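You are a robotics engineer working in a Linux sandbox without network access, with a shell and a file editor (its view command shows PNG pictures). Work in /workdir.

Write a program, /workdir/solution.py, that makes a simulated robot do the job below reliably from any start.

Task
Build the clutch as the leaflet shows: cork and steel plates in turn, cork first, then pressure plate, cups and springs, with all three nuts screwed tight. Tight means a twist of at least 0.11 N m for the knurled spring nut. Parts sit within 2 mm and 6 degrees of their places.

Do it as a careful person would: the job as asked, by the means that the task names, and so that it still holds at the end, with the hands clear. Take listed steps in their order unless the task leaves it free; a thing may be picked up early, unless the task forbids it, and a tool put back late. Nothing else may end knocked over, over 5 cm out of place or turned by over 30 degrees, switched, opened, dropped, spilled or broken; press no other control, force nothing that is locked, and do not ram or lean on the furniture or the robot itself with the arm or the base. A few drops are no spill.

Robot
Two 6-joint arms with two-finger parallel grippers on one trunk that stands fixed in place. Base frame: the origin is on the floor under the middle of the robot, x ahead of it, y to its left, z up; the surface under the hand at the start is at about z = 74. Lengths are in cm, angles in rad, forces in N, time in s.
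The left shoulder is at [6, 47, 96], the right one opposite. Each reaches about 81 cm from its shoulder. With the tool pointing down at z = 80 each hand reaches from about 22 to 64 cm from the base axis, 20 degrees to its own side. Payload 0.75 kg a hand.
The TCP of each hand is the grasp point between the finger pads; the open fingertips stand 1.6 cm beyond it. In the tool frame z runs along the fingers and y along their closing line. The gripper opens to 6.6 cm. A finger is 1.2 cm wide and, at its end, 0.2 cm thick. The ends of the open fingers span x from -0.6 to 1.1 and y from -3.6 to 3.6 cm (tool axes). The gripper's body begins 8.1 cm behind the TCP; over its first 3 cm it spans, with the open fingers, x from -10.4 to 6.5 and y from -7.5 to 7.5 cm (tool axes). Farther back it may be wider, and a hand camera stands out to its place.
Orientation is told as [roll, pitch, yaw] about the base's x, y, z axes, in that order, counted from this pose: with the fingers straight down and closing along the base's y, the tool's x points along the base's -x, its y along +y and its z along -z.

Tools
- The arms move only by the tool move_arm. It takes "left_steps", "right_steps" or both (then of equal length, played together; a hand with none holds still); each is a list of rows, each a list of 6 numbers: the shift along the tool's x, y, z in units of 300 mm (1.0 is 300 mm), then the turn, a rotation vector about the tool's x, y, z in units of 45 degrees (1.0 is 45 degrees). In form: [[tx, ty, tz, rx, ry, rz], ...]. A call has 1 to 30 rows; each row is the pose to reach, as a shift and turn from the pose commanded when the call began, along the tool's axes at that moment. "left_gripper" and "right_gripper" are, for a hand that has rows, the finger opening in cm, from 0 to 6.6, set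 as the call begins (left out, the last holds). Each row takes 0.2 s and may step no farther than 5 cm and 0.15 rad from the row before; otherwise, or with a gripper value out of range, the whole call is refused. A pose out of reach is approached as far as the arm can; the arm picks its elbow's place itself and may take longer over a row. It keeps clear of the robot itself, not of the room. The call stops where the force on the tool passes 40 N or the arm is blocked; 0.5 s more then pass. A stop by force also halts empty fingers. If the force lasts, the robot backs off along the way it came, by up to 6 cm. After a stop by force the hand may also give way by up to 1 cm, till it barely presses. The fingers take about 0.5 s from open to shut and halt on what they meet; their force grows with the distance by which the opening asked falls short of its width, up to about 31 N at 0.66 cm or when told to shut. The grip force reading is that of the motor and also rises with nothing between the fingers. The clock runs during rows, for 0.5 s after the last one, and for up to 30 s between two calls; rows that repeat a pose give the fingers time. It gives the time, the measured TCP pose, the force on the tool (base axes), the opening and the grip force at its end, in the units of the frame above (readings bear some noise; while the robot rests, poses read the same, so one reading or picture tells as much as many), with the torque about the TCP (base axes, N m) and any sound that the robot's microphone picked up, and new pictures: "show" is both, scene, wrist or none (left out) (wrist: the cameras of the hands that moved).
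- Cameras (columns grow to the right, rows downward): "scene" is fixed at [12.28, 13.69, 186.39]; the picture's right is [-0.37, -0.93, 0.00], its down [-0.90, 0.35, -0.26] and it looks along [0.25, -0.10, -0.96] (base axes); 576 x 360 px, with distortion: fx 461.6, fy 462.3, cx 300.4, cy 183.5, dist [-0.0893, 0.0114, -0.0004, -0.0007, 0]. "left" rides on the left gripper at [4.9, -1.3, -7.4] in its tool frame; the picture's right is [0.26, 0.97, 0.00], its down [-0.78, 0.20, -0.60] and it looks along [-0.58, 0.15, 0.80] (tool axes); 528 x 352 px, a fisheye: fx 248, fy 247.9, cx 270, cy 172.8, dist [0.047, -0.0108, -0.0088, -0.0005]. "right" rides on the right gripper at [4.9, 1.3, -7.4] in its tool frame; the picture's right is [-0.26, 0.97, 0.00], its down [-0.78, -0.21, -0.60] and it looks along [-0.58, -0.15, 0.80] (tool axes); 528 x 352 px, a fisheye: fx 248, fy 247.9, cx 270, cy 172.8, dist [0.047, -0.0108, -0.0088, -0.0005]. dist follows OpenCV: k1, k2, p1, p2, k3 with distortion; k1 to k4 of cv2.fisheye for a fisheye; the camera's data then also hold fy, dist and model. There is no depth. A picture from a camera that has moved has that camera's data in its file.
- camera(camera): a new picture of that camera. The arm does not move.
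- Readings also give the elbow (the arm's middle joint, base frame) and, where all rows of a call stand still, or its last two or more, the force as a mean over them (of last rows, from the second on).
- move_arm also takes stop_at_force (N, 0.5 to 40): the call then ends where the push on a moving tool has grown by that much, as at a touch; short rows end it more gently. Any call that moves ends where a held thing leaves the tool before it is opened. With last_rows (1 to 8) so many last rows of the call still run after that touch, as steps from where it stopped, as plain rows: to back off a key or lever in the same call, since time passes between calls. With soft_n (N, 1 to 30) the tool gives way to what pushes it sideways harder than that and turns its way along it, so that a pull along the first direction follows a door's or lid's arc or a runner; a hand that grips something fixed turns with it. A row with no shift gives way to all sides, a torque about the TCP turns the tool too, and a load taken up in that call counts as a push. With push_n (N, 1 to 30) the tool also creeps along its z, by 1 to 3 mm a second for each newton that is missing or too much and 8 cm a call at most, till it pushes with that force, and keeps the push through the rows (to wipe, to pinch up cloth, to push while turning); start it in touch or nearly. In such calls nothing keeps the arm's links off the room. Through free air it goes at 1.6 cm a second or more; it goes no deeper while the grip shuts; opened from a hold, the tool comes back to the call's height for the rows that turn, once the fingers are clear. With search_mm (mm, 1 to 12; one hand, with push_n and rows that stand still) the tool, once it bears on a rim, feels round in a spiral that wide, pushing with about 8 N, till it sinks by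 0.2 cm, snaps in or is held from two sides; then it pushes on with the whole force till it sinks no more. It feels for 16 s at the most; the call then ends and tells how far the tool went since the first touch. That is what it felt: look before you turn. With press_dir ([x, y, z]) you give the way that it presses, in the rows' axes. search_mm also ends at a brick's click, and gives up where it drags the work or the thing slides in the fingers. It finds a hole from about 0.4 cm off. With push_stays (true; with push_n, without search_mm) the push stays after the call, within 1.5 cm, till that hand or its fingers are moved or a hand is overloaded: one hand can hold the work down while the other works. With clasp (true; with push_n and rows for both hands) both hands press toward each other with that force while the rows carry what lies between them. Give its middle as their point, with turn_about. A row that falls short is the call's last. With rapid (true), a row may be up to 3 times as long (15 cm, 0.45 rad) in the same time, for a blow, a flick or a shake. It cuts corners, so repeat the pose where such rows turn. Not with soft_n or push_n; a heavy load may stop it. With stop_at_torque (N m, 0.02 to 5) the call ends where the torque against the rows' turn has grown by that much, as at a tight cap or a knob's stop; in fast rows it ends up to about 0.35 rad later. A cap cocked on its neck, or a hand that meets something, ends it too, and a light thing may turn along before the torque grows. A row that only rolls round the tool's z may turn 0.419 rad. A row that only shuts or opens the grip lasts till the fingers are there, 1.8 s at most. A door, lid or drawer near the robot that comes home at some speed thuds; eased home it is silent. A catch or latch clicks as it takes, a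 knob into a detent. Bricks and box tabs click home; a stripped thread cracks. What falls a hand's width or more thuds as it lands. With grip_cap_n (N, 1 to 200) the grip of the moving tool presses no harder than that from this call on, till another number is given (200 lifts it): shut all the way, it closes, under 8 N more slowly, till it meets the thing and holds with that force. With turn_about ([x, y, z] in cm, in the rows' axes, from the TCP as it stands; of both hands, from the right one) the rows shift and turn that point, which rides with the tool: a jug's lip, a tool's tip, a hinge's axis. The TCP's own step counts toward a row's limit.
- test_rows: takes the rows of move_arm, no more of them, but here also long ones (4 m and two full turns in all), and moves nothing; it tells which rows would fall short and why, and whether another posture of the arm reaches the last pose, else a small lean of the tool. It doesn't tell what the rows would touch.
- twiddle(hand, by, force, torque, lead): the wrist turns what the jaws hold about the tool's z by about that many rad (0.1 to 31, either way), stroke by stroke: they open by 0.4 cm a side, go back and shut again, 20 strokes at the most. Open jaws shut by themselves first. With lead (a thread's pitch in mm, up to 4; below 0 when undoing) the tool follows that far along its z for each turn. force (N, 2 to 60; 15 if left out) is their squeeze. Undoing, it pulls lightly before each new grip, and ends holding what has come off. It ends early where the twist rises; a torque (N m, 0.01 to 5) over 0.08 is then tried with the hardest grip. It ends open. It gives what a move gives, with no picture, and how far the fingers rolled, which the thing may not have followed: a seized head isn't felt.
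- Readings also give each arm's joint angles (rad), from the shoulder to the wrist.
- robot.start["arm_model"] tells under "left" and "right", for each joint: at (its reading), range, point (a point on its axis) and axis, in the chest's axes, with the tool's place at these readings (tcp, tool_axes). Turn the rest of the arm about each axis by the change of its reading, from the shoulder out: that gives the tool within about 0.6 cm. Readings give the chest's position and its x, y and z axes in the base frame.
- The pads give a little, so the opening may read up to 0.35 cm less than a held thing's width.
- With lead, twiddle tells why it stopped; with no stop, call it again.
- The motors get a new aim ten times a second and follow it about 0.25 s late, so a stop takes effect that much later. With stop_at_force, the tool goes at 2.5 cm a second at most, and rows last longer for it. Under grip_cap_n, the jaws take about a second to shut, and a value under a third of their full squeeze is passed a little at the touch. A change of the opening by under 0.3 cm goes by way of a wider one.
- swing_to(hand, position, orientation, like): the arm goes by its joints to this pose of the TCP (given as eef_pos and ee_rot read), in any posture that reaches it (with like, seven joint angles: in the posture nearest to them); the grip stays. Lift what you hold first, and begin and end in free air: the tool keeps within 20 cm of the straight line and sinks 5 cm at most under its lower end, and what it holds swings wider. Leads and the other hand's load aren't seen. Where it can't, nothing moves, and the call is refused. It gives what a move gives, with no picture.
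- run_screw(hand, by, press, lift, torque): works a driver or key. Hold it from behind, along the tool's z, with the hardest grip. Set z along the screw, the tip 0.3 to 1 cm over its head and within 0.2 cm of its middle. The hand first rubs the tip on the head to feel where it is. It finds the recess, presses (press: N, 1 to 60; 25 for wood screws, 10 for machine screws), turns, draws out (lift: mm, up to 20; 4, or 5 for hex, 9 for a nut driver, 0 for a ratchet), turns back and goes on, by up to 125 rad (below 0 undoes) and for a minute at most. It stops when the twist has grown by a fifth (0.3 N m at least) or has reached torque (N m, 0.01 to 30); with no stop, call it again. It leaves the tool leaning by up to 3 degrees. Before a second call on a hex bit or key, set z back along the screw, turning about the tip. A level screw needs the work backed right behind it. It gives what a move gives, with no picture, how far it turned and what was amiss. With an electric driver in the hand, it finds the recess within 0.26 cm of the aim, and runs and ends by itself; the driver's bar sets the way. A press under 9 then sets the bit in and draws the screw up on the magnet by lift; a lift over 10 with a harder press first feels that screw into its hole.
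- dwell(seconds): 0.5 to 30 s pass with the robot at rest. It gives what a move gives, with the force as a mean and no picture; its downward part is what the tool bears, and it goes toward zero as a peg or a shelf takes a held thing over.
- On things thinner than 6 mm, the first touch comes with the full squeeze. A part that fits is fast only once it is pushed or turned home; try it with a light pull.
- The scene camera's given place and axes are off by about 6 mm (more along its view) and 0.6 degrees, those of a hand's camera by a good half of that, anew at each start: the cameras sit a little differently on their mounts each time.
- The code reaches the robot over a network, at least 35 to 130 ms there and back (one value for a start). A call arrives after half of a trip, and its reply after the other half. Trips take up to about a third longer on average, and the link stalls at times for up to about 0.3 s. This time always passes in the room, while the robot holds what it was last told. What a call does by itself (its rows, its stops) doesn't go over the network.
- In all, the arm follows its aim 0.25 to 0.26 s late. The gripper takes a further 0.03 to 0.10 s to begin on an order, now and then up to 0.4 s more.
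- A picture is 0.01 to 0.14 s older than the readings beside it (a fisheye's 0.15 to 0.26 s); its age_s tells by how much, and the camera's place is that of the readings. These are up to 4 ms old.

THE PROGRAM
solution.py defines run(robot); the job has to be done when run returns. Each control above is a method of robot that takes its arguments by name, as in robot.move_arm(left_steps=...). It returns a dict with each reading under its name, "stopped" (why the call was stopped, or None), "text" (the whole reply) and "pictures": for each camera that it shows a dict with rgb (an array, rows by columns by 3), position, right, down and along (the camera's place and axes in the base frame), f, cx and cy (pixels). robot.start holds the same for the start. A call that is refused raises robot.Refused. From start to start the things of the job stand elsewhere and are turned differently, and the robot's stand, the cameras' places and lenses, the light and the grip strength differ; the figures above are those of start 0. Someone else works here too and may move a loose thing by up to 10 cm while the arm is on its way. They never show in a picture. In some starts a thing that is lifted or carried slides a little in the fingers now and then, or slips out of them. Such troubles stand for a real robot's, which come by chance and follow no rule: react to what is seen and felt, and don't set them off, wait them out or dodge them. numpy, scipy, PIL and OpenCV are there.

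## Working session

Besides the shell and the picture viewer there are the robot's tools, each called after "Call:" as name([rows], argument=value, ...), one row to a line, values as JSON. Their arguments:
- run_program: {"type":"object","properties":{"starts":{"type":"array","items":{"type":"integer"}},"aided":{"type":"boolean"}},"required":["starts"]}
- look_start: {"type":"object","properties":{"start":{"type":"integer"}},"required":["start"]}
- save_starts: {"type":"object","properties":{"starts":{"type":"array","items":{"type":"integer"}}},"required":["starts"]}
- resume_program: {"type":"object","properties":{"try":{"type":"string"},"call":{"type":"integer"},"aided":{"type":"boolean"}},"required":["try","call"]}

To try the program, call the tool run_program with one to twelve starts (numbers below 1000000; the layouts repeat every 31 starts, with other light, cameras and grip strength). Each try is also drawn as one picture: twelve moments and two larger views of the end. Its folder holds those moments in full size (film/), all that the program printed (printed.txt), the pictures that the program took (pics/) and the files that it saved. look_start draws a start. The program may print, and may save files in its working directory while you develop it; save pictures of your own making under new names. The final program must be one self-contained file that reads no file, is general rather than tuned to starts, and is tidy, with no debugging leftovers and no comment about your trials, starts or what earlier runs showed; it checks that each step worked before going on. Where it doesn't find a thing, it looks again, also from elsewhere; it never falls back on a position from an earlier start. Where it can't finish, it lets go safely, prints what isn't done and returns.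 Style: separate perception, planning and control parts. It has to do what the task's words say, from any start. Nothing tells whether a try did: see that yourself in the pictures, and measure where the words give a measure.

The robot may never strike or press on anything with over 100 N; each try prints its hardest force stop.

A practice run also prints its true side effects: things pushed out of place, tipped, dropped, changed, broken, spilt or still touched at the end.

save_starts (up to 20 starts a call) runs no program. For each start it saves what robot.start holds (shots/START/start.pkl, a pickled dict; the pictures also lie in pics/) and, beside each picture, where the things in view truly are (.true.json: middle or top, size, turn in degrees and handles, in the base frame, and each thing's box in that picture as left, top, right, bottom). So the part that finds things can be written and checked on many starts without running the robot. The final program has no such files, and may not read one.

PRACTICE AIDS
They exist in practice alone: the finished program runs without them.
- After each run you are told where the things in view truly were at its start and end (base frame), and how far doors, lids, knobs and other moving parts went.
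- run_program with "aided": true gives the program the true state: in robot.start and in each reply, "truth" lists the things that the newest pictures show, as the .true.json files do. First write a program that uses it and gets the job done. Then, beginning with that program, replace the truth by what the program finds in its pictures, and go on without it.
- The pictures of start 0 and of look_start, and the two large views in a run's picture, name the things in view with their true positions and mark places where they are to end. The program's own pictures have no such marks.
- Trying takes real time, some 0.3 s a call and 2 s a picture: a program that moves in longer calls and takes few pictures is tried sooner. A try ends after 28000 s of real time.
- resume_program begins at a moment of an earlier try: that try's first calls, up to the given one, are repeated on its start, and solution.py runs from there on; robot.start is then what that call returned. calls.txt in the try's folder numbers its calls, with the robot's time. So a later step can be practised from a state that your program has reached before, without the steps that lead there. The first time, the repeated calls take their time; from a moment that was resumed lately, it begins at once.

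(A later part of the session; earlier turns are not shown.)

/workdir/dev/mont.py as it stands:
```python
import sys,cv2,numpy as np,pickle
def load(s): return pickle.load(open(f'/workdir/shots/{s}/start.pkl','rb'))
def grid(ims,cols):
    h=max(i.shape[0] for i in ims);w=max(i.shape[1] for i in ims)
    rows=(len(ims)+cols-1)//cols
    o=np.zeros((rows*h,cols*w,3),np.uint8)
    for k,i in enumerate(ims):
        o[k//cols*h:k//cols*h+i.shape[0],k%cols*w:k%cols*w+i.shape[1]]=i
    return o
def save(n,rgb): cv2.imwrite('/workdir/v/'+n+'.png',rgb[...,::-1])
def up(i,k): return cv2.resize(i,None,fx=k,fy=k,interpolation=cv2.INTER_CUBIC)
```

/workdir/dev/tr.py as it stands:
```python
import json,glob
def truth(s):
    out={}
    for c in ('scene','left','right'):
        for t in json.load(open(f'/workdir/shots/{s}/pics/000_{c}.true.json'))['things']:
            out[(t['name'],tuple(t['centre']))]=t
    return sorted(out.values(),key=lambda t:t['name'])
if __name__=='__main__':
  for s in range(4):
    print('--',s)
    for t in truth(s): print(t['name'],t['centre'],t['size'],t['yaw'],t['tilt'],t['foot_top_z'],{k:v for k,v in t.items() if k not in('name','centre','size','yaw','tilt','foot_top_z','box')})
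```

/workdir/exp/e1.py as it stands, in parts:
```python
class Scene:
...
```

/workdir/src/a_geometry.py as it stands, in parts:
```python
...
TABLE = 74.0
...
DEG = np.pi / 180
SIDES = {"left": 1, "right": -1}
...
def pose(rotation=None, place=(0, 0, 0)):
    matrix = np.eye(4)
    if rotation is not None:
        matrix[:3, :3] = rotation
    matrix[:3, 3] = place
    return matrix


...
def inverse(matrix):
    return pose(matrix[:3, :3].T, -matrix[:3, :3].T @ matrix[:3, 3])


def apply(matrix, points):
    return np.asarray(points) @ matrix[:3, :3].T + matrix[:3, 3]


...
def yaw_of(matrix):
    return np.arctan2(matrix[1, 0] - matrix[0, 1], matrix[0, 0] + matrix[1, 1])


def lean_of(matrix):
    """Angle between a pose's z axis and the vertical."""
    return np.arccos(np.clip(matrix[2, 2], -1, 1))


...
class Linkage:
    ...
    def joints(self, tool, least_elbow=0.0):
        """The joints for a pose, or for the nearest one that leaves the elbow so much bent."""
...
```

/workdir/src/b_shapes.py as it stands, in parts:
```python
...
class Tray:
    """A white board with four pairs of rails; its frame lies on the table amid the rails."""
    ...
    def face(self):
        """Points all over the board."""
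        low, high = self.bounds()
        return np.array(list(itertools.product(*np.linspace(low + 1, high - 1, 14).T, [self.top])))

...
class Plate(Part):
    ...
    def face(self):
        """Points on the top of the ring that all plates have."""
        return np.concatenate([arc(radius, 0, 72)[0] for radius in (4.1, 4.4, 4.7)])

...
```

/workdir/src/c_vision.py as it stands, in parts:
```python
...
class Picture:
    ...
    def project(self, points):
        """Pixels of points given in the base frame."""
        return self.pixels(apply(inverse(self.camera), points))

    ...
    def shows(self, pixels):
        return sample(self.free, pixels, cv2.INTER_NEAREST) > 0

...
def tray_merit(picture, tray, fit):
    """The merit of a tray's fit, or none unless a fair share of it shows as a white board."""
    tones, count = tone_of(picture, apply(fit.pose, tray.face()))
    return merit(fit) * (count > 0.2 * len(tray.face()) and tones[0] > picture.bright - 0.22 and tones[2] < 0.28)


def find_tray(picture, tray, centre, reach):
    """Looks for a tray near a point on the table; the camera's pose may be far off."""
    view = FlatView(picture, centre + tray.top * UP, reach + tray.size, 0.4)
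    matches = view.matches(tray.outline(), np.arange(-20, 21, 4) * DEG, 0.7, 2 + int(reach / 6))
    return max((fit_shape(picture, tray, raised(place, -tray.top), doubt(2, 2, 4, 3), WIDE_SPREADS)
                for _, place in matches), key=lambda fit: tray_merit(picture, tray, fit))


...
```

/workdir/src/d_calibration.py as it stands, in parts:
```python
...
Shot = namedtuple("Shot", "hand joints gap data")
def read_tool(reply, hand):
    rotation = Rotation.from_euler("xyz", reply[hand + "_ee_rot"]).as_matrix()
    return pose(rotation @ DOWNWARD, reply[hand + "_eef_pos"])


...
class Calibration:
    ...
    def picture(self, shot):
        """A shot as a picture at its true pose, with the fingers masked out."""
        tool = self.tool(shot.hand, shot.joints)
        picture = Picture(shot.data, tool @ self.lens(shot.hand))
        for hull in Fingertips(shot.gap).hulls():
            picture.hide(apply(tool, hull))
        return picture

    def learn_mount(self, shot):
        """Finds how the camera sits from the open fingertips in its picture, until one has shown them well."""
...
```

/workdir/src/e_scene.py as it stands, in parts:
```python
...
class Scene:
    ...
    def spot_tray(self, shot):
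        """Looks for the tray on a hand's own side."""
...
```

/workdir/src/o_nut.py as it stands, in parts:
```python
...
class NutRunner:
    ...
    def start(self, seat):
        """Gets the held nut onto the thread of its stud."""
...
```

```bash
cd /workdir; sed -n '/^def find_tray/,/^def find_basket/p;/^def tray_merit/,/^$/p;/^def tray_merit/,+14p' src/c_vision.py; grep -n '^def \|^class ' src/c_vision.py; sed -n '/^class Tray/,/^class /p' src/b_shapes.py; sed -n '/def record/,$p' src/d_calibration.py
```

```text
def tray_merit(picture, tray, fit):
def tray_merit(picture, tray, fit):
    """The merit of a tray's fit, or none unless a fair share of it shows as a white board."""
    """The merit of a tray's fit, or none unless a fair share of it shows as a white board."""
    tones, count = tone_of(picture, apply(fit.pose, tray.face()))
    tones, count = tone_of(picture, apply(fit.pose, tray.face()))
    return merit(fit) * (count > 0.2 * len(tray.face()) and tones[0] > picture.bright - 0.22 and tones[2] < 0.28)
    return merit(fit) * (count > 0.2 * len(tray.face()) and tones[0] > picture.bright - 0.22 and tones[2] < 0.28)



def find_tray(picture, tray, centre, reach):
def find_tray(picture, tray, centre, reach):
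    """Looks for a tray near a point on the table; the camera's pose may be far off."""
    """Looks for a tray near a point on the table; the camera's pose may be far off."""
    view = FlatView(picture, centre + tray.top * UP, reach + tray.size, 0.4)
    view = FlatView(picture, centre + tray.top * UP, reach + tray.size, 0.4)
    matches = view.matches(tray.outline(), np.arange(-20, 21, 4) * DEG, 0.7, 2 + int(reach / 6))
    matches = view.matches(tray.outline(), np.arange(-20, 21, 4) * DEG, 0.7, 2 + int(reach / 6))
    return max((fit_shape(picture, tray, raised(place, -tray.top), doubt(2, 2, 4, 3), WIDE_SPREADS)
    return max((fit_shape(picture, tray, raised(place, -tray.top), doubt(2, 2, 4, 3), WIDE_SPREADS)
                for _, place in matches), key=lambda fit: tray_merit(picture, tray, fit))
                for _, place in matches), key=lambda fit: tray_merit(picture, tray, fit))




def find_leaflet(picture, leaflet, guess):
def find_leaflet(picture, leaflet, guess):
    poses = slid(guess, 16, 1.0, np.arange(-16, 17, 4) * DEG)
    best = np.argsort(-edge_scores(picture, leaflet, poses, 4))[:40:8]
    return max((fit_shape(picture, leaflet, poses[k], doubt(2, 0.3, 0.5, 3), WIDE_SPREADS) for k in best), key=merit)


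def turned_fit(picture, shape, guess, prior):
    """Fits a round shape whose centre is about known but not its turn."""
    period = 2 * np.pi / shape.symmetry
    poses = slid(guess, 0.2, 0.2, np.arange(-period / 2, period / 2, 3 * DEG))
    start = poses[np.argmax(edge_scores(picture, shape, poses, 1.0))]
    return fit_shape(picture, shape, start, prior)


def screened_fit(picture, shape, guess, prior, screens):
    """Fits a shape that lies very close to a guess, and that other things partly hide."""
    return fit_shape(picture, Screened(shape, guess, screens, picture.camera), guess, prior, (2, 1.2, 0.8, 0.7))


def best_turned(picture, shape, fit, prior, screens=()):
    """A part's fit, or one at another turn about its axis if that is clearly better borne out."""
    if not shape.symmetry:
        return fit
    period = 2 * np.pi / shape.symmetry
    poses = slid(fit.pose, 0, 1, wrap(np.arange(6 * DEG, period - 5 * DEG, 2 * DEG), period))
    scores = edge_scores(picture, shape, poses, 1.0).astype(np.float32)
    other = max((screened_fit(picture, shape, poses[k], prior, screens) for k, _ in peaks_of(scores[:, None], 3, 3)), key=merit)
    return other if merit(other) > merit(fit) + 0.03 else fit


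def find_plates(picture, shape, centre, reach, count, prior):
    """Fits of a kind of plate that lies about level with a point and within reach of it."""
    view = FlatView(picture, centre, reach + 6, 0.16)
    return [turned_fit(picture, shape, place, prior)
            for score, place in view.matches(shape.outline(), [0.0], 0.16, count) if score > 0.12]


def find_leaning_plates(picture, shape, centre, reach, count):
    """Fits of a kind of plate that leans in any way within reach of a point."""
    sight, matches, starts = unit(picture.camera[:3, 3] - centre), [], []
    leanings = [turn(lean * heading(bearing)) for lean in np.arange(12, 70, 13) * DEG
                for bearing in np.linspace(0, 2 * np.pi, int(27 * np.sin(lean)), endpoint=False)]
    for axes in (axes for axes in leanings if axes[:, 2] @ sight > 0.55):
        span = 4 + 0.7 * reach * np.hypot(*axes[:2, 2])
        for offset in np.arange(-span, span + 0.1, 2.0):
            view = FlatView(picture, centre + offset * axes[:, 2], reach + 3, 0.25, axes)
            matches += view.matches(shape.outline(), [0.0], 0.22, 2)
    for _, place in sorted(matches, key=first, reverse=True)[:40 * count]:
        if (len(starts) < count and TABLE < apply(place, shape.face())[:, 2].min() + 0.7 < TABLE + Basket.stud_top + 1
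                and coloured_share(picture, shape, place) > 0.4
                and all(np.linalg.norm(place[:3, 2:] - other[:3, 2:], axis=0) @ (4, 1) > 2.5 for other in starts)):
            starts.append(place)
    prior = doubt(0.6, 1.0, 8, 4)
    return [turned_fit(picture, shape, turned_fit(picture, shape, start, prior).pose, prior) for start in starts]


def nearby_fit(picture, shape, guess, prior, reach=0.6):
    """Fits a shape that lies close to a guess."""
    poses = slid(guess, reach, 0.15, (-2 * DEG, 0, 2 * DEG))
    return fit_shape(picture, shape, guess, prior, start=poses[np.argmax(edge_scores(picture, shape, poses))])


def silhouette(picture, shape, place):
    """The tones in and round a small part's outline, how far outside it each lies, and in which direction."""
    across, along = (rows.ravel() for rows in np.meshgrid(*[np.arange(-2.52, 2.53, 0.18)] * 2))
    sight = unit(place[:3, 3] - picture.camera[:3, 3])
    axis = unit(np.cross(sight, picture.camera[:3, 0]))
    plane = place[:3, 3] + across[:, None] * axis + along[:, None] * np.cross(sight, axis)
    rays = apply(inverse(place), plane[:, None] + np.arange(-1.8, 1.81, 0.4)[:, None] * unit(plane - picture.camera[:3, 3])[:, None])
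    depth = np.min([cylinder_distance(rays, *barrel) for barrel in shape.profile()[0]], axis=(0, 2))
    pixels = picture.project(plane)
    shown = picture.shows(pixels)
    return tones_of(sample(picture.colour, pixels))[shown], depth[shown], np.arctan2(along, across)[shown]


def sector_shares(bearings):
    """How much each of some directions belongs to each of twelve sectors."""
    return np.exp(5 * np.cos(bearings[:, None] - np.arange(12) * np.pi / 6) - 5)


def filling(picture, shape, place):
    """How much a small part's outline is filled with its tint, and how much the tint lies just outside it."""
    tones, depth, _ = silhouette(picture, shape, place)
    like = likeness(tones, shape.tint)
    return [np.sum(like[zone]) / (np.sum(zone) + 1) for zone in (depth < -0.05, (depth > 0.15) & (depth < 0.5))]


def standing_out(picture, shape, place):
    """How much the tones change across the weakest third of a small part's outline."""
    tones, depth, bearings = silhouette(picture, shape, place)
    zones = [sector_shares(bearings).T * ((depth > low) & (depth < high)) for low, high in ((-0.55, -0.02), (0.08, 0.45))]
    seen = np.min([zone.sum(axis=1) for zone in zones], axis=0) > 1
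    inside, outside = (zone[seen] @ tones / zone[seen].sum(axis=1, keepdims=True) for zone in zones)
    return np.sort(np.linalg.norm(inside - outside, axis=1))[:4].mean() if seen.sum() > 4 else 0.0


def all_round(picture, shape, place):
    """How well the weakest third of a small part's outline is borne out."""
    points, tangents, seen = shape.edges(picture.eye_in(place))
    pixels = picture.project(apply(place, points))
    seen = seen & picture.shows(pixels)
    if seen.sum() < 15:
        return 0.0
    x, y = (pixels[seen] - picture.project(place[:3, 3])).T
    share = sector_shares(np.arctan2(y, x))
    sectors = edge_offsets(picture, place, points[seen], tangents[seen], 0.8)[3] @ share / (share.sum(axis=0) + 0.5)
    return np.sort(sectors[share.sum(axis=0) > 1])[:4].mean()


def step_across(picture, place, radius, height):
    """How much the lightness of a round body changes across a circle on it."""
    x, y, _ = picture.eye_in(place)
    arcs = [arc(radius, height + shift, 16, np.arctan2(y, x) - 1.1, np.arctan2(y, x) + 1.1)[0] for shift in (-0.17, 0.17)]
    below, above = (tones_of(sample(picture.colour, picture.project(apply(place, points))))[:, 0] for points in arcs)
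    return np.abs(above - below).mean()


def is_lying(place):
    return abs(place[2, 2]) < 0.7


def best_slid(picture, shape, guess, reach, spacing):
    """The score and the pose of the best match of a shape within reach of a guess."""
    poses = slid(guess, reach, spacing)
    scores = edge_scores(picture, shape, poses, 1.2)
    return scores.max(), poses[np.argmax(scores)]


def resting_fit(picture, shape, start):
    """Fits a small part that rests about as given."""
    prior = in_axes(doubt(0.4, 0.12, 0.5, 6 if is_lying(start) else 0.5), start[:3, :3])
    return fit_shape(picture, shape, start, prior, (1.5, 1, 0.8, 0.7))


def coloured_share(picture, shape, place, screens=()):
    """The share of a plate's top that has the redness of its kind; less is asked where glare pales it."""
    face, (low, high) = shape.face(), shape.redness
    pixels = picture.project(apply(place, face))
    seen = picture.shows(pixels) & ~screened(screens, place, face + 0.3 * UP, picture.eye_in(place))
    if seen.sum() < 20:
        return 0.0
    colour = sample(picture.colour, pixels[seen])
    redness = tones_of(colour)[:, 1]
    return np.mean((redness > np.where(colour[:, 0] > 248, 0.45 * low, low)) & (redness < high))


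def plate_merit(picture, shape, fit):
    """The merit of a plate's fit, with allowance for edges that cannot show where the picture is burnt out."""
    burnt = sample(picture.burnt, picture.project(apply(fit.pose, shape.outline()[0])), cv2.INTER_NEAREST)
    return merit(fit) / (1 - 0.8 * burnt.mean())


def is_there(picture, shape, fit, expected=False):
    """Whether a fit truly shows a part; less is asked where the part is `expected`."""
    if isinstance(shape, Plate):
        note('   colour %.2f merit %.2f' % (coloured_share(picture, shape, fit.pose), plate_merit(picture, shape, fit)))
        return (plate_merit(picture, shape, fit) > (0.28 if expected else 0.37)
                and coloured_share(picture, shape, fit.pose) > 0.35)
    fill, outline = filling(picture, shape, fit.pose)[0], all_round(picture, shape, fit.pose)
    note('   there', shape.name, '%.2f %.2f %.2f' % (fit.support, outline, fill))
    if isinstance(shape, Cup):
        needed = np.interp(standing_out(picture, shape, fit.pose), (0.06, 0.12), (0.25, 0.14))
        note('   stands out %.2f' % standing_out(picture, shape, fit.pose))
        return fill > 0.3 and outline > needed - 0.06 if expected else fill > 0.55 and outline > needed
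    return outline > 0.1 and fill > (0.3 if expected or outline > 0.22 else 0.55)


def is_mounted(picture, shape, fit, basket):
    """Whether a fit shows a part in the basket, whose own edges are easily taken for the part's."""
    if isinstance(shape, Cup):
        return merit(fit) > 0.32
    if isinstance(shape, Nut):
        note('   fill %.2f' % filling(picture, shape, fit.pose)[0])
        return filling(picture, shape, fit.pose)[0] > 0.45
    note('   colour %.2f' % coloured_share(picture, shape, fit.pose, [basket]))
    return merit(fit) > 0.25 and coloured_share(picture, shape, fit.pose, [basket]) > shape.least_share


def coils_round(picture, shape, place):
    """Whether a spring's tint shows all round the upper coils of a spring at a place."""
    pixels = picture.project(apply(place, np.array([arc(0.55, height, 24)[0] for height in np.arange(0.6, shape.top, 0.15)])))
    tinted = picture.shows(pixels) & (likeness(tones_of(sample(picture.colour, pixels)), shape.tint) > 0.85)
    sectors = np.sort(tinted.reshape(len(tinted), 8, -1).mean(axis=(0, 2)))
    note('   coils %.2f %.2f' % (sectors.mean(), sectors[:3].mean()))
    return sectors.mean() > 0.4 and sectors[:3].mean() > 0.08


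def likelihood(picture, shape, fit):
    """A measure by which to choose among fits of a small part."""
    inside, outside = filling(picture, shape, fit.pose)
    return 0.5 * fit.support + 0.5 * all_round(picture, shape, fit.pose) + 0.3 * (inside - outside) + 0.04 * fit.pose[2, 2]


def find_sleeve(picture, shape, feet, support):
    """Fits a small part that stands or lies in any way near one of some points, on the level that `support` gives."""
    starts = [(*best_slid(picture, shape, shifted(rest, foot), 1.8, 0.15), foot[2]) for foot in feet for rest in shape.rests()]
    starts = [start for start in starts if np.abs(support(start[1][:3, 3] + arc(0.4, 0, 6)[0]) - start[2]).min() < 0.1] or starts
    starts.sort(key=lambda start: -start[0] - (not is_lying(start[1])))
    fit = max((resting_fit(picture, shape, start[1]) for start in starts[:8 + 2 * len(feet)]),
              key=lambda fit: likelihood(picture, shape, fit))
    if isinstance(shape, Nut) and is_lying(fit.pose):
        steps = [step_across(picture, fit.pose, shape.collar, side * shape.shoulder) for side in (1, -1)]
        fit = resting_fit(picture, shape, fit.pose @ pose(rot_x(np.pi * np.argmax(steps))))
    return fit


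def find_basket(picture, basket, centre, reach, yaw=None):
9:class Picture:
80:class FlatView:
129:def tones_of(colour):
135:def likeness(tones, tint):
141:def peaks_of(scores, radius, count):
147:def median_of(maps):
154:def edge_directions(slope_x, slope_y, free, faint, blur):
162:def sample(image, pixels, method=cv2.INTER_LINEAR):
168:def disc(radius):
173:def edge_scores(picture, shape, poses, blur=1.5):
190:def slid(start, reach, spacing, yaws=(0.0,)):
201:def edge_offsets(picture, place, points, tangents, spread):
235:def doubt(shift, rise, lean, spin):
240:def in_axes(information, rotation):
246:def fit_shape(picture, shape, guess, prior, spreads=(2.5, 2, 1.5, 1, 0.8, 0.7), start=None):
263:def find_fingertips(picture, gap):
273:def merit(fit):
278:def tone_of(picture, points):
285:def tray_merit(picture, tray, fit):
291:def find_tray(picture, tray, centre, reach):
299:def find_leaflet(picture, leaflet, guess):
305:def turned_fit(picture, shape, guess, prior):
313:def screened_fit(picture, shape, guess, prior, screens):
318:def best_turned(picture, shape, fit, prior, screens=()):
329:def find_plates(picture, shape, centre, reach, count, prior):
336:def find_leaning_plates(picture, shape, centre, reach, count):
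355:def nearby_fit(picture, shape, guess, prior, reach=0.6):
361:def silhouette(picture, shape, place):
374:def sector_shares(bearings):
379:def filling(picture, shape, place):
386:def standing_out(picture, shape, place):
395:def all_round(picture, shape, place):
408:def step_across(picture, place, radius, height):
416:def is_lying(place):
420:def best_slid(picture, shape, guess, reach, spacing):
427:def resting_fit(picture, shape, start):
433:def coloured_share(picture, shape, place, screens=()):
445:def plate_merit(picture, shape, fit):
451:def is_there(picture, shape, fit, expected=False):
466:def is_mounted(picture, shape, fit, basket):
477:def coils_round(picture, shape, place):
486:def likelihood(picture, shape, fit):
492:def find_sleeve(picture, shape, feet, support):
505:def find_basket(picture, basket, centre, reach, yaw=None):
class Tray:
    """A white board with four pairs of rails; its frame lies on the table amid the rails."""

    name, size = "tray", 24.0
    half_depth, inner, outer, top, peg_top = 13.55, 19.65, 13.45, 1.4, 2.3
    rail_top, rail_half_length, rail_half_width, rail_spacing = 2.3, 5.5, 0.3, 2.2
    slot_x, slot_y = 6.8, 6.9

    def __init__(self, side):
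        self.side = side

    def bounds(self):
        ends = sorted((self.side * self.outer, -self.side * self.inner))
        return np.array([-self.half_depth, ends[0]]), np.array([self.half_depth, ends[1]])

    def slots(self):
        return np.array([(x * self.slot_x, y * self.slot_y) for x in (-1, 1) for y in (-1, 1)])

    def rails(self):
        return np.array([slot + (0, side * self.rail_spacing) for slot in self.slots() for side in (-1, 1)])

    def pegs(self):
        return np.array([(x, -16.8 * self.side) for x in np.linspace(-10.4, 10.4, 4 + self.side)])

    def spots(self):
        """The corners and the pegs, which look like small parts from afar."""
        low, high = self.bounds()
        return np.r_[list(itertools.product(*zip(low + 0.6, high - 0.6))), self.pegs()]

    def rests(self):
        """Where a plate can lie clear of the board: on two rails, or on a rail and a corner peg."""
        return np.r_[self.slots(), [(x, -12.55 * self.side) for x in (-9.75, 9.75)]]

    def sidings(self):
        """Where a plate can lie on the table just beyond the board's outer edge."""
        return [(x, self.side * (self.outer + 6.6)) for x in (-7, -1, 5)]

    def distance(self, points):
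        low, high = self.bounds()
        rail = np.array([self.rail_half_length, self.rail_half_width, self.rail_top])
        rails = box_distance(points[:, None] - np.c_[self.rails(), np.zeros(8)], -rail, rail)
        pegs = cylinder_distance(points[:, None] - np.c_[self.pegs(), np.zeros(4 + self.side)], 0.25, 0, self.peg_top)
        return np.c_[box_distance(points, (*low, 0), (*high, self.top)), rails, pegs].min(axis=1)

    def face(self):
        """Points all over the board."""
        low, high = self.bounds()
        return np.array(list(itertools.product(*np.linspace(low + 1, high - 1, 14).T, [self.top])))

    def outline(self):
        rails = [line((x - 3, y, 0), (x + 3, y, 0), 8) for x, y in self.rails()]
        return joined([rectangle(*self.bounds(), 0, 50)] + rails)

    def edges(self, eye):
        pieces = [rectangle(*self.bounds(), self.top, 50)]
        for x, y in self.rails():
            for side in (-1, 1):
                edge = y + side * self.rail_half_width
                pieces.append(line((x - 2.4, edge, self.rail_top), (x + 2.4, edge, self.rail_top), 5))
        return everything(joined(pieces))


class Leaflet:
    def record(self, shot, picture, landmark, fit):
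        covariance = np.linalg.inv(fit.information + doubt(5, 5, 10, 10))
        view = inverse(picture.camera) @ fit.pose
        self.sightings.append(Sighting(shot.hand, shot.joints, landmark, view, covariance))
        if len(self.sightings) > self.MOST_SIGHTINGS:
            self.sightings.pop(self.most_redundant())

    def most_redundant(self):
        joints = np.array([sighting.joints for sighting in self.sightings])
        same = np.array([[a.landmark is b.landmark and a.hand == b.hand for a in self.sightings]
                         for b in self.sightings])
        distance = np.linalg.norm(joints[:, None] - joints[None], axis=2)
        return int(np.argmin(np.where(np.triu(same, 1), distance, np.inf).min(axis=1)))

    def linearised(self, sighting):
        """A sighting's miss, its weight, and how it answers the arm's errors and the landmark's place."""
        hand, joints, linkage = sighting.hand, sighting.joints, self.linkage[sighting.hand]
        true = joints + self.offsets(hand, joints)
        camera = linkage.forward(true) @ self.lens(hand)
        seen = camera @ sighting.view
        by_joints = swings(*linkage.axes(true), seen)
        by_arm = np.c_[by_joints, by_joints[:, self.SAGGING] * linkage.levers(joints),
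                       self.mount_answer(camera, seen)]
        by_landmark = -np.eye(6)[:, [0, 1, 5]]
        weight = np.linalg.inv(sighting.covariance + self.JOINT_NOISE ** 2 * by_joints @ by_joints.T
                               + np.linalg.inv(doubt(0.03, 0.04, 0.08, 0.08)))
        return step_between(seen, sighting.landmark.pose), weight, np.c_[by_arm, by_landmark]

    def solve(self, rounds=2):
        landmarks = list({id(sighting.landmark): sighting.landmark for sighting in self.sightings}.values())
        start = {hand: 15 * k for k, hand in enumerate(SIDES)}
        size = 30 + 3 * len(landmarks)
        for remaining in reversed(range(rounds)):
            information, pull = 1e-6 * np.eye(size), np.zeros(size)
            for hand, (prior, mean) in self.prior.items():
                span = slice(start[hand], start[hand] + 15)
                information[span, span] += prior
                pull[span] += prior @ (mean - self.errors[hand])
            for sighting in self.sightings:
                miss, weight, answer = self.linearised(sighting)
                weight = weight / (1 + miss @ weight @ miss / (20 * 3 ** remaining))
                columns = np.r_[start[sighting.hand] + np.arange(15),
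                                30 + 3 * landmarks.index(sighting.landmark) + np.arange(3)]
                information[np.ix_(columns, columns)] += answer.T @ weight @ answer
                pull[columns] += answer.T @ weight @ miss
            step = np.linalg.solve(information, pull)
            for hand in SIDES:
                self.errors[hand] += step[start[hand]:start[hand] + 15]
            for landmark, (x, y, yaw) in zip(landmarks, step[30:].reshape(-1, 3)):
                landmark.pose = landmark.pose @ flat_pose(x, y, 0, yaw)
```

```bash
cd /workdir/dev; cat > t9.py <<'EOF'
from lib import *
from tr import truth
import glob
def one(s):
    S=pickle.load(open('/workdir/shots/%d/start.pkl'%s,'rb'));sc=Scene(S);T=truth(s);cal=sc.calibration;o='%3d L%2d'%(s,s%31)
    for h in SIDES:
        shot=Shot(h,cal.linkage[h].joints(read_tool(S,h)),S[h+'_finger_gap'],S['pictures'][h]);side=SIDES[h]
        cal.learn_mount(shot);p=cal.picture(shot);f=find_tray(p,Tray(side),np.array([48,10+32*side,TABLE]),22)
        sh=p.shows(p.project(apply(f.pose,Tray(side).face()))).mean()
        o+=' | %s %.2f sh %.2f %s yaw %.0f ln %.0f'%(h[0],tray_merit(p,Tray(side),f),sh,f.pose[:3,3].round(0),yaw_of(f.pose)/DEG,lean_of(f.pose)/DEG)
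        sc.spot_tray(shot)
    C=np.array([t['centre'] for t in T if t['name']=='cork plate']).mean(0)
    o+=' | true L %s'%C[:2].round(0)
    if len(sc.trays)==2: r=inverse(sc.trays['right'].pose)@sc.trays['left'].pose;o+=' rel %s %.0f'%(r[:2,3].round(0),yaw_of(r)/DEG)
    return o
if __name__=='__main__':
    import multiprocessing as mp
    ss=[int(a) for a in sys.argv[1:]] or sorted((int(os.path.basename(d)) for d in glob.glob('/workdir/shots/*')),key=lambda s:(s%31,s))
    for o in mp.Pool(2).map(one,ss): print(o)
EOF
time python3 t9.py 2>&1 | grep -v mount
```

```text
  0 L 0 | l 0.69 sh 0.65 [45. 42. 75.] yaw -2 ln 2 | r 0.68 sh 0.90 [ 43. -21.  74.] yaw -2 ln 1 | true L [45. 41.] rel [ 0. 62.] -1
 31 L 0 | l 0.68 sh 0.77 [45. 42. 75.] yaw -2 ln 2 | r 0.66 sh 0.85 [ 43. -21.  74.] yaw -1 ln 1 | true L [45. 41.] rel [ 0. 62.] -1
217 L 0 | l 0.68 sh 0.64 [45. 42. 75.] yaw -2 ln 2 | r 0.67 sh 0.82 [ 43. -21.  74.] yaw -2 ln 1 | true L [45. 41.] rel [ 0. 62.] -1
248 L 0 | l 0.72 sh 0.66 [45. 42. 75.] yaw -3 ln 2 | r 0.68 sh 0.84 [ 43. -21.  74.] yaw -2 ln 0 | true L [45. 41.] rel [ 0. 62.] -1
  1 L 1 | l 0.68 sh 0.67 [46. 46. 73.] yaw 2 ln 2 | r 0.66 sh 0.90 [ 50. -22.  75.] yaw -7 ln 2 | true L [48. 45.] rel [-10.  66.] 9
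 32 L 1 | l 0.66 sh 0.76 [47. 45. 74.] yaw 3 ln 2 | r 0.64 sh 0.86 [ 50. -22.  75.] yaw -6 ln 2 | true L [48. 45.] rel [-9. 66.] 9
218 L 1 | l 0.68 sh 0.62 [46. 46. 74.] yaw 2 ln 2 | r 0.63 sh 0.90 [ 50. -22.  74.] yaw -6 ln 2 | true L [48. 45.] rel [-10.  66.] 9
249 L 1 | l 0.72 sh 0.81 [47. 45. 73.] yaw 2 ln 2 | r 0.70 sh 0.85 [ 50. -22.  75.] yaw -6 ln 2 | true L [48. 45.] rel [-9. 66.] 8
  2 L 2 | l 0.69 sh 0.49 [46. 44. 76.] yaw 2 ln 4 | r 0.65 sh 0.95 [ 45. -27.  74.] yaw 2 ln 5 | true L [46. 42.] rel [ 1. 66.] 1
 33 L 2 | l 0.74 sh 0.71 [47. 44. 76.] yaw 1 ln 4 | r 0.66 sh 0.86 [ 44. -26.  74.] yaw 3 ln 5 | true L [46. 42.] rel [ 1. 66.] 2
219 L 2 | l 0.67 sh 0.47 [46. 44. 77.] yaw 3 ln 4 | r 0.63 sh 0.88 [ 45. -26.  74.] yaw 3 ln 5 | true L [46. 42.] rel [ 0. 66.] 2
250 L 2 | l 0.71 sh 0.60 [47. 44. 76.] yaw 2 ln 4 | r 0.66 sh 0.90 [ 45. -26.  74.] yaw 3 ln 5 | true L [46. 42.] rel [ 1. 67.] 1
  3 L 3 | l 0.63 sh 0.60 [49. 35. 73.] yaw 1 ln 3 | r 0.65 sh 0.94 [ 48. -27.  74.] yaw -1 ln 1 | true L [51. 34.] rel [ 3. 63.] 1
220 L 3 | l 0.72 sh 0.55 [49. 35. 73.] yaw 0 ln 3 | r 0.66 sh 0.81 [ 49. -27.  74.] yaw -1 ln 1 | true L [51. 34.] rel [ 2. 63.] 1
251 L 3 | l 0.63 sh 0.53 [48. 34. 74.] yaw -0 ln 3 | r 0.67 sh 0.91 [ 48. -27.  74.] yaw -1 ln 1 | true L [51. 34.] rel [ 1. 63.] 0
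  4 L 4 | l 0.66 sh 0.84 [45. 59. 74.] yaw 7 ln 3 | r 0.67 sh 0.84 [ 45. -10.  74.] yaw -0 ln 1 | true L [46. 59.] rel [ 2. 69.] 7
221 L 4 | l 0.68 sh 0.74 [45. 59. 73.] yaw 7 ln 3 | r 0.67 sh 0.85 [ 45. -10.  74.] yaw -0 ln 1 | true L [46. 59.] rel [ 1. 68.] 7
252 L 4 | l 0.66 sh 0.85 [45. 59. 73.] yaw 7 ln 3 | r 0.65 sh 0.87 [ 45. -10.  74.] yaw -0 ln 1 | true L [46. 59.] rel [ 1. 68.] 7
345 L 4 | l 0.63 sh 0.62 [44. -3. 73.] yaw -0 ln 1 | r 0.68 sh 0.76 [ 45. -10.  74.] yaw -0 ln 1 | true L [46. 59.] rel [-1.  7.] -0
  5 L 5 | l 0.72 sh 0.81 [45. 39. 74.] yaw -1 ln 1 | r 0.66 sh 0.91 [ 45. -22.  74.] yaw 2 ln 3 | true L [45. 40.] rel [ 3. 61.] -2
222 L 5 | l 0.68 sh 0.65 [45. 39. 73.] yaw -1 ln 1 | r 0.68 sh 0.93 [ 45. -22.  74.] yaw 2 ln 3 | true L [45. 40.] rel [ 3. 60.] -2
253 L 5 | l 0.73 sh 0.68 [45. 39. 73.] yaw -1 ln 1 | r 0.68 sh 0.84 [ 45. -22.  74.] yaw 2 ln 3 | true L [45. 40.] rel [ 3. 60.] -2
  6 L 6 | l 0.70 sh 0.60 [47. 54. 75.] yaw -9 ln 3 | r 0.68 sh 0.84 [ 43. -12.  74.] yaw 0 ln 3 | true L [45. 53.] rel [ 3. 66.] -9
223 L 6 | l 0.68 sh 0.60 [47. 54. 75.] yaw -9 ln 2 | r 0.64 sh 0.84 [ 43. -12.  74.] yaw 0 ln 2 | true L [45. 53.] rel [ 3. 65.] -9
254 L 6 | l 0.69 sh 0.65 [47. 54. 75.] yaw -9 ln 2 | r 0.66 sh 0.84 [ 43. -12.  74.] yaw 0 ln 2 | true L [45. 53.] rel [ 3. 66.] -9
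  7 L 7 | l 0.68 sh 0.41 [56. 46. 73.] yaw 1 ln 4 | r 0.65 sh 0.78 [ 57. -18.  73.] yaw 1 ln 3 | true L [58. 45.] rel [ 1. 62.] -1
224 L 7 | l 0.68 sh 0.55 [56. 45. 72.] yaw -0 ln 4 | r 0.60 sh 0.90 [ 58. -18.  73.] yaw 1 ln 4 | true L [58. 45.] rel [ 1. 61.] -1
255 L 7 | l 0.68 sh 0.39 [56. 45. 72.] yaw 0 ln 4 | r 0.64 sh 0.92 [ 57. -18.  73.] yaw 1 ln 3 | true L [58. 45.] rel [ 1. 61.] -2
  8 L 8 | l 0.68 sh 0.59 [49. 37. 74.] yaw -1 ln 3 | r 0.76 sh 0.84 [ 47. -31.  73.] yaw 4 ln 3 | true L [50. 36.] rel [ 7. 67.] -7
225 L 8 | l 0.69 sh 0.68 [49. 37. 74.] yaw -1 ln 2 | r 0.73 sh 0.76 [ 47. -31.  73.] yaw 4 ln 3 | true L [50. 36.] rel [ 7. 67.] -7
256 L 8 | l 0.70 sh 0.61 [49. 37. 74.] yaw -2 ln 2 | r 0.61 sh 0.89 [ 46. -30.  73.] yaw 4 ln 3 | true L [50. 36.] rel [ 8. 66.] -7
  9 L 9 | l 0.68 sh 0.72 [47. 56. 72.] yaw 4 ln 4 | r 0.69 sh 0.91 [46. -9. 74.] yaw 1 ln 1 | true L [50. 56.] rel [ 5. 65.] 2
226 L 9 | l 0.61 sh 0.54 [46. 55. 74.] yaw 3 ln 4 | r 0.70 sh 0.82 [46. -8. 74.] yaw 1 ln 1 | true L [50. 56.] rel [ 3. 65.] 1
257 L 9 | l 0.57 sh 0.62 [47. 55. 73.] yaw 4 ln 5 | r 0.69 sh 0.84 [46. -8. 74.] yaw 0 ln 1 | true L [50. 56.] rel [ 3. 65.] 1
 10 L10 | l 0.71 sh 0.65 [46. 24. 75.] yaw -3 ln 2 | r 0.65 sh 0.89 [ 44. -42.  74.] yaw -3 ln 1 | true L [44. 25.] rel [-2. 66.] -0
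227 L10 | l 0.69 sh 0.76 [46. 24. 75.] yaw -3 ln 2 | r 0.68 sh 0.93 [ 43. -41.  74.] yaw -3 ln 1 | true L [44. 25.] rel [-2. 66.] -0
258 L10 | l 0.74 sh 0.67 [46. 24. 75.] yaw -4 ln 3 | r 0.69 sh 0.72 [ 44. -41.  74.] yaw -3 ln 2 | true L [44. 25.] rel [-2. 66.] -0
 11 L11 | l 0.72 sh 0.76 [43. 50. 73.] yaw 1 ln 2 | r 0.63 sh 0.91 [ 44. -14.  74.] yaw 2 ln 2 | true L [45. 49.] rel [ 3. 64.] -1
228 L11 | l 0.67 sh 0.85 [43. 50. 74.] yaw 1 ln 2 | r 0.69 sh 0.87 [ 44. -14.  74.] yaw 2 ln 1 | true L [45. 49.] rel [ 3. 64.] -1
259 L11 | l 0.70 sh 0.90 [43. 49. 74.] yaw 1 ln 2 | r 0.70 sh 0.84 [ 44. -14.  74.] yaw 2 ln 1 | true L [45. 49.] rel [ 3. 63.] -1
 12 L12 | l 0.52 sh 0.74 [42. 48. 75.] yaw 1 ln 5 | r 0.68 sh 0.90 [ 43. -15.  74.] yaw -3 ln 2 | true L [44. 50.] rel [-4. 64.] 2
229 L12 | l 0.69 sh 0.86 [42. 49. 73.] yaw 1 ln 2 | r 0.71 sh 0.89 [ 43. -15.  74.] yaw -3 ln 1 | true L [44. 50.] rel [-3. 65.] 3
 13 L13 | l 0.69 sh 0.79 [41. 44. 74.] yaw 7 ln 1 | r 0.68 sh 0.88 [ 46. -23.  75.] yaw 2 ln 4 | true L [42. 43.] rel [-1. 65.] 5
230 L13 | l 0.65 sh 0.77 [41. 43. 73.] yaw 7 ln 1 | r 0.68 sh 0.90 [ 45. -23.  74.] yaw 3 ln 3 | true L [42. 43.] rel [-0. 65.] 5
 14 L14 | l 0.70 sh 0.53 [53. 49. 74.] yaw -2 ln 0 | r 0.63 sh 0.90 [ 53. -18.  74.] yaw -1 ln 1 | true L [53. 50.] rel [-2. 66.] -0
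200 L14 | l 0.66 sh 0.45 [53. 49. 74.] yaw -2 ln 1 | r 0.57 sh 0.95 [ 53. -18.  73.] yaw -2 ln 2 | true L [53. 50.] rel [-2. 66.] 0
231 L14 | l 0.69 sh 0.58 [53. 49. 74.] yaw -2 ln 1 | r 0.61 sh 0.93 [ 53. -18.  74.] yaw -1 ln 2 | true L [53. 50.] rel [-2. 66.] -0
 15 L15 | l 0.73 sh 0.57 [47. 35. 76.] yaw -4 ln 6 | r 0.68 sh 0.87 [ 44. -31.  75.] yaw -3 ln 4 | true L [44. 35.] rel [-3. 63.] 3
201 L15 | l 0.71 sh 0.63 [48. 35. 76.] yaw -3 ln 6 | r 0.70 sh 0.91 [ 43. -31.  75.] yaw -3 ln 4 | true L [44. 35.] rel [-3. 62.] 3
232 L15 | l 0.70 sh 0.57 [48. 35. 76.] yaw -4 ln 6 | r 0.66 sh 0.90 [ 43. -31.  74.] yaw -3 ln 4 | true L [44. 35.] rel [-3. 63.] 3
 16 L16 | l 0.66 sh 0.52 [48. 46. 74.] yaw 1 ln 1 | r 0.66 sh 0.85 [ 46. -16.  74.] yaw 9 ln 3 | true L [48. 45.] rel [11. 62.] -8
202 L16 | l 0.67 sh 0.56 [48. 45. 74.] yaw 1 ln 1 | r 0.68 sh 0.84 [ 46. -17.  73.] yaw 8 ln 4 | true L [48. 45.] rel [12. 62.] -9
233 L16 | l 0.68 sh 0.48 [48. 45. 74.] yaw 1 ln 0 | r 0.65 sh 0.87 [ 47. -17.  73.] yaw 8 ln 3 | true L [48. 45.] rel [12. 62.] -9
 17 L17 | l 0.66 sh 0.66 [55. 32. 75.] yaw -0 ln 3 | r 0.62 sh 0.92 [ 54. -32.  73.] yaw 3 ln 2 | true L [54. 30.] rel [ 3. 62.] -3
203 L17 | l 0.69 sh 0.64 [54. 31. 75.] yaw -1 ln 2 | r 0.66 sh 0.90 [ 54. -32.  73.] yaw 2 ln 2 | true L [54. 30.] rel [ 3. 62.] -4
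234 L17 | l 0.69 sh 0.59 [54. 31. 75.] yaw -1 ln 3 | r 0.58 sh 0.95 [ 53. -32.  73.] yaw 3 ln 1 | true L [54. 30.] rel [ 3. 62.] -3
 18 L18 | l 0.69 sh 0.58 [48. 55. 73.] yaw 4 ln 2 | r 0.64 sh 0.87 [48. -8. 75.] yaw -4 ln 3 | true L [50. 56.] rel [-1. 65.] 7
204 L18 | l 0.65 sh 0.76 [49. 55. 73.] yaw 3 ln 2 | r 0.69 sh 0.82 [48. -8. 74.] yaw -3 ln 3 | true L [50. 56.] rel [-1. 65.] 7
235 L18 | l 0.68 sh 0.88 [49. 55. 73.] yaw 4 ln 2 | r 0.69 sh 0.84 [48. -8. 74.] yaw -4 ln 3 | true L [50. 56.] rel [-1. 65.] 7
 19 L19 | l 0.73 sh 0.69 [44. 34. 74.] yaw 3 ln 1 | r 0.72 sh 0.76 [ 45. -36.  75.] yaw 9 ln 4 | true L [44. 34.] rel [ 9. 67.] -5
205 L19 | l 0.71 sh 0.63 [44. 34. 74.] yaw 3 ln 1 | r 0.69 sh 0.91 [ 44. -36.  75.] yaw 9 ln 4 | true L [44. 34.] rel [ 9. 67.] -5
236 L19 | l 0.73 sh 0.68 [44. 34. 74.] yaw 3 ln 1 | r 0.71 sh 0.82 [ 44. -36.  75.] yaw 10 ln 4 | true L [44. 34.] rel [ 9. 67.] -5
 20 L20 | l 0.71 sh 0.62 [48. 36. 74.] yaw 4 ln 2 | r 0.67 sh 0.94 [ 49. -28.  74.] yaw -1 ln 2 | true L [50. 34.] rel [-1. 62.] 6
206 L20 | l 0.69 sh 0.56 [48. 36. 74.] yaw 4 ln 3 | r 0.66 sh 0.91 [ 49. -27.  74.] yaw -1 ln 1 | true L [50. 34.] rel [-1. 62.] 5
237 L20 | l 0.67 sh 0.55 [48. 36. 74.] yaw 4 ln 2 | r 0.71 sh 0.82 [ 49. -27.  74.] yaw -1 ln 1 | true L [50. 34.] rel [-1. 62.] 5
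 21 L21 | l 0.63 sh 0.32 [53. 62. 74.] yaw 3 ln 0 | r 0.68 sh 0.71 [53. -5. 74.] yaw 1 ln 0 | true L [53. 62.] rel [ 1. 67.] 3
207 L21 | l 0.65 sh 0.48 [53. 62. 74.] yaw 3 ln 0 | r 0.65 sh 0.67 [54. -5. 74.] yaw 1 ln 1 | true L [53. 62.] rel [ 0. 67.] 3
238 L21 | l 0.68 sh 0.53 [53. 62. 74.] yaw 3 ln 0 | r 0.65 sh 0.67 [53. -5. 74.] yaw 1 ln 1 | true L [53. 62.] rel [ 1. 67.] 3
 22 L22 | l 0.69 sh 0.79 [49. 40. 70.] yaw -5 ln 8 | r 0.66 sh 0.84 [ 45. -17.  74.] yaw -2 ln 1 | true L [50. 45.] rel [ 5. 62.] -8
208 L22 | l 0.65 sh 0.64 [48. 40. 69.] yaw -5 ln 8 | r 0.68 sh 0.85 [ 45. -17.  74.] yaw -1 ln 1 | true L [50. 45.] rel [ 5. 62.] -8
239 L22 | l 0.66 sh 0.67 [48. 40. 69.] yaw -5 ln 8 | r 0.71 sh 0.87 [ 45. -18.  74.] yaw -2 ln 1 | true L [50. 45.] rel [ 5. 62.] -7
 23 L23 | l 0.65 sh 0.60 [51. 46. 74.] yaw -2 ln 1 | r 0.62 sh 0.83 [ 50. -18.  74.] yaw 4 ln 1 | true L [50. 47.] rel [ 3. 64.] -6
209 L23 | l 0.68 sh 0.65 [51. 46. 74.] yaw -2 ln 1 | r 0.64 sh 0.84 [ 50. -18.  74.] yaw 4 ln 1 | true L [50. 46.] rel [ 3. 63.] -6
240 L23 | l 0.71 sh 0.68 [51. 46. 74.] yaw -2 ln 1 | r 0.68 sh 0.86 [ 50. -17.  74.] yaw 4 ln 1 | true L [50. 46.] rel [ 4. 63.] -6
 24 L24 | l 0.67 sh 0.57 [47. 51. 76.] yaw -9 ln 5 | r 0.68 sh 0.80 [ 44. -11.  74.] yaw 4 ln 1 | true L [42. 51.] rel [ 4. 61.] -11
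210 L24 | l 0.64 sh 0.43 [47. 51. 76.] yaw -8 ln 5 | r 0.66 sh 0.84 [ 44. -11.  74.] yaw 4 ln 1 | true L [42. 51.] rel [ 3. 61.] -11
241 L24 | l 0.69 sh 0.59 [47. 51. 76.] yaw -9 ln 5 | r 0.68 sh 0.87 [ 44. -12.  74.] yaw 4 ln 2 | true L [42. 51.] rel [ 3. 61.] -11
 25 L25 | l 0.65 sh 0.55 [48. 56. 75.] yaw -3 ln 2 | r 0.67 sh 0.80 [ 51. -11.  74.] yaw 2 ln 1 | true L [45. 56.] rel [-1. 66.] -4
211 L25 | l 0.63 sh 0.52 [48. 56. 75.] yaw -3 ln 2 | r 0.68 sh 0.81 [ 51. -10.  74.] yaw 2 ln 1 | true L [45. 56.] rel [-2. 66.] -4
242 L25 | l 0.69 sh 0.70 [47. 57. 75.] yaw -3 ln 2 | r 0.68 sh 0.83 [ 51. -11.  74.] yaw 2 ln 1 | true L [45. 56.] rel [-2. 66.] -3
 26 L26 | l 0.72 sh 0.79 [43. 50. 75.] yaw -2 ln 2 | r 0.67 sh 0.79 [ 43. -12.  73.] yaw -1 ln 4 | true L [42. 49.] rel [-3. 60.] -1
212 L26 | l 0.67 sh 0.80 [43. 50. 75.] yaw -2 ln 2 | r 0.64 sh 0.83 [ 43. -12.  73.] yaw 0 ln 3 | true L [42. 49.] rel [-3. 60.] -1
243 L26 | l 0.71 sh 0.81 [43. 50. 75.] yaw -2 ln 2 | r 0.64 sh 0.89 [ 43. -12.  73.] yaw -0 ln 4 | true L [42. 49.] rel [-3. 60.] -2
 27 L27 | l 0.72 sh 0.60 [50. 35. 74.] yaw 6 ln 4 | r 0.66 sh 0.64 [ 49. -25.  74.] yaw 5 ln 3 | true L [50. 36.] rel [ 6. 62.] 1
213 L27 | l 0.69 sh 0.59 [51. 35. 75.] yaw 6 ln 4 | r 0.68 sh 0.91 [ 49. -23.  74.] yaw 5 ln 2 | true L [50. 36.] rel [ 5. 61.] 1
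244 L27 | l 0.72 sh 0.59 [51. 35. 75.] yaw 5 ln 4 | r 0.64 sh 0.88 [ 49. -23.  74.] yaw 5 ln 2 | true L [50. 36.] rel [ 5. 60.] 1
 28 L28 | l 0.68 sh 0.91 [40. 52. 75.] yaw 3 ln 3 | r 0.63 sh 0.89 [ 45. -13.  74.] yaw 4 ln 4 | true L [42. 50.] rel [-0. 61.] 1
214 L28 | l 0.62 sh 0.82 [40. 53. 76.] yaw 3 ln 4 | r 0.68 sh 0.85 [ 45. -13.  74.] yaw 4 ln 4 | true L [42. 50.] rel [-1. 62.] 1
245 L28 | l 0.62 sh 0.87 [40. 52. 75.] yaw 3 ln 3 | r 0.68 sh 0.85 [ 45. -13.  74.] yaw 4 ln 4 | true L [42. 50.] rel [-1. 62.] 1
 29 L29 | l 0.72 sh 0.72 [46. 34. 73.] yaw 2 ln 3 | r 0.63 sh 0.95 [ 51. -29.  75.] yaw 4 ln 4 | true L [48. 35.] rel [ 3. 63.] -2
215 L29 | l 0.70 sh 0.66 [46. 35. 73.] yaw 3 ln 2 | r 0.65 sh 0.87 [ 51. -29.  75.] yaw 5 ln 3 | true L [48. 35.] rel [ 3. 63.] -2
246 L29 | l 0.72 sh 0.63 [46. 35. 73.] yaw 3 ln 2 | r 0.66 sh 0.89 [ 50. -30.  74.] yaw 5 ln 3 | true L [48. 35.] rel [ 3. 64.] -2
 30 L30 | l 0.72 sh 0.61 [49. 48. 73.] yaw -7 ln 2 | r 0.57 sh 0.88 [ 48. -20.  73.] yaw -2 ln 2 | true L [49. 48.] rel [-1. 69.] -7
216 L30 | l 0.62 sh 0.50 [49. 48. 73.] yaw -7 ln 2 | r 0.64 sh 0.88 [ 48. -20.  73.] yaw -3 ln 2 | true L [49. 48.] rel [-2. 69.] -6
247 L30 | l 0.69 sh 0.59 [49. 48. 73.] yaw -8 ln 2 | r 0.64 sh 0.91 [ 48. -20.  73.] yaw -3 ln 2 | true L [49. 48.] rel [-2. 68.] -6
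real	1m2.007s
user	2m0.435s
sys	0m1.713s
```

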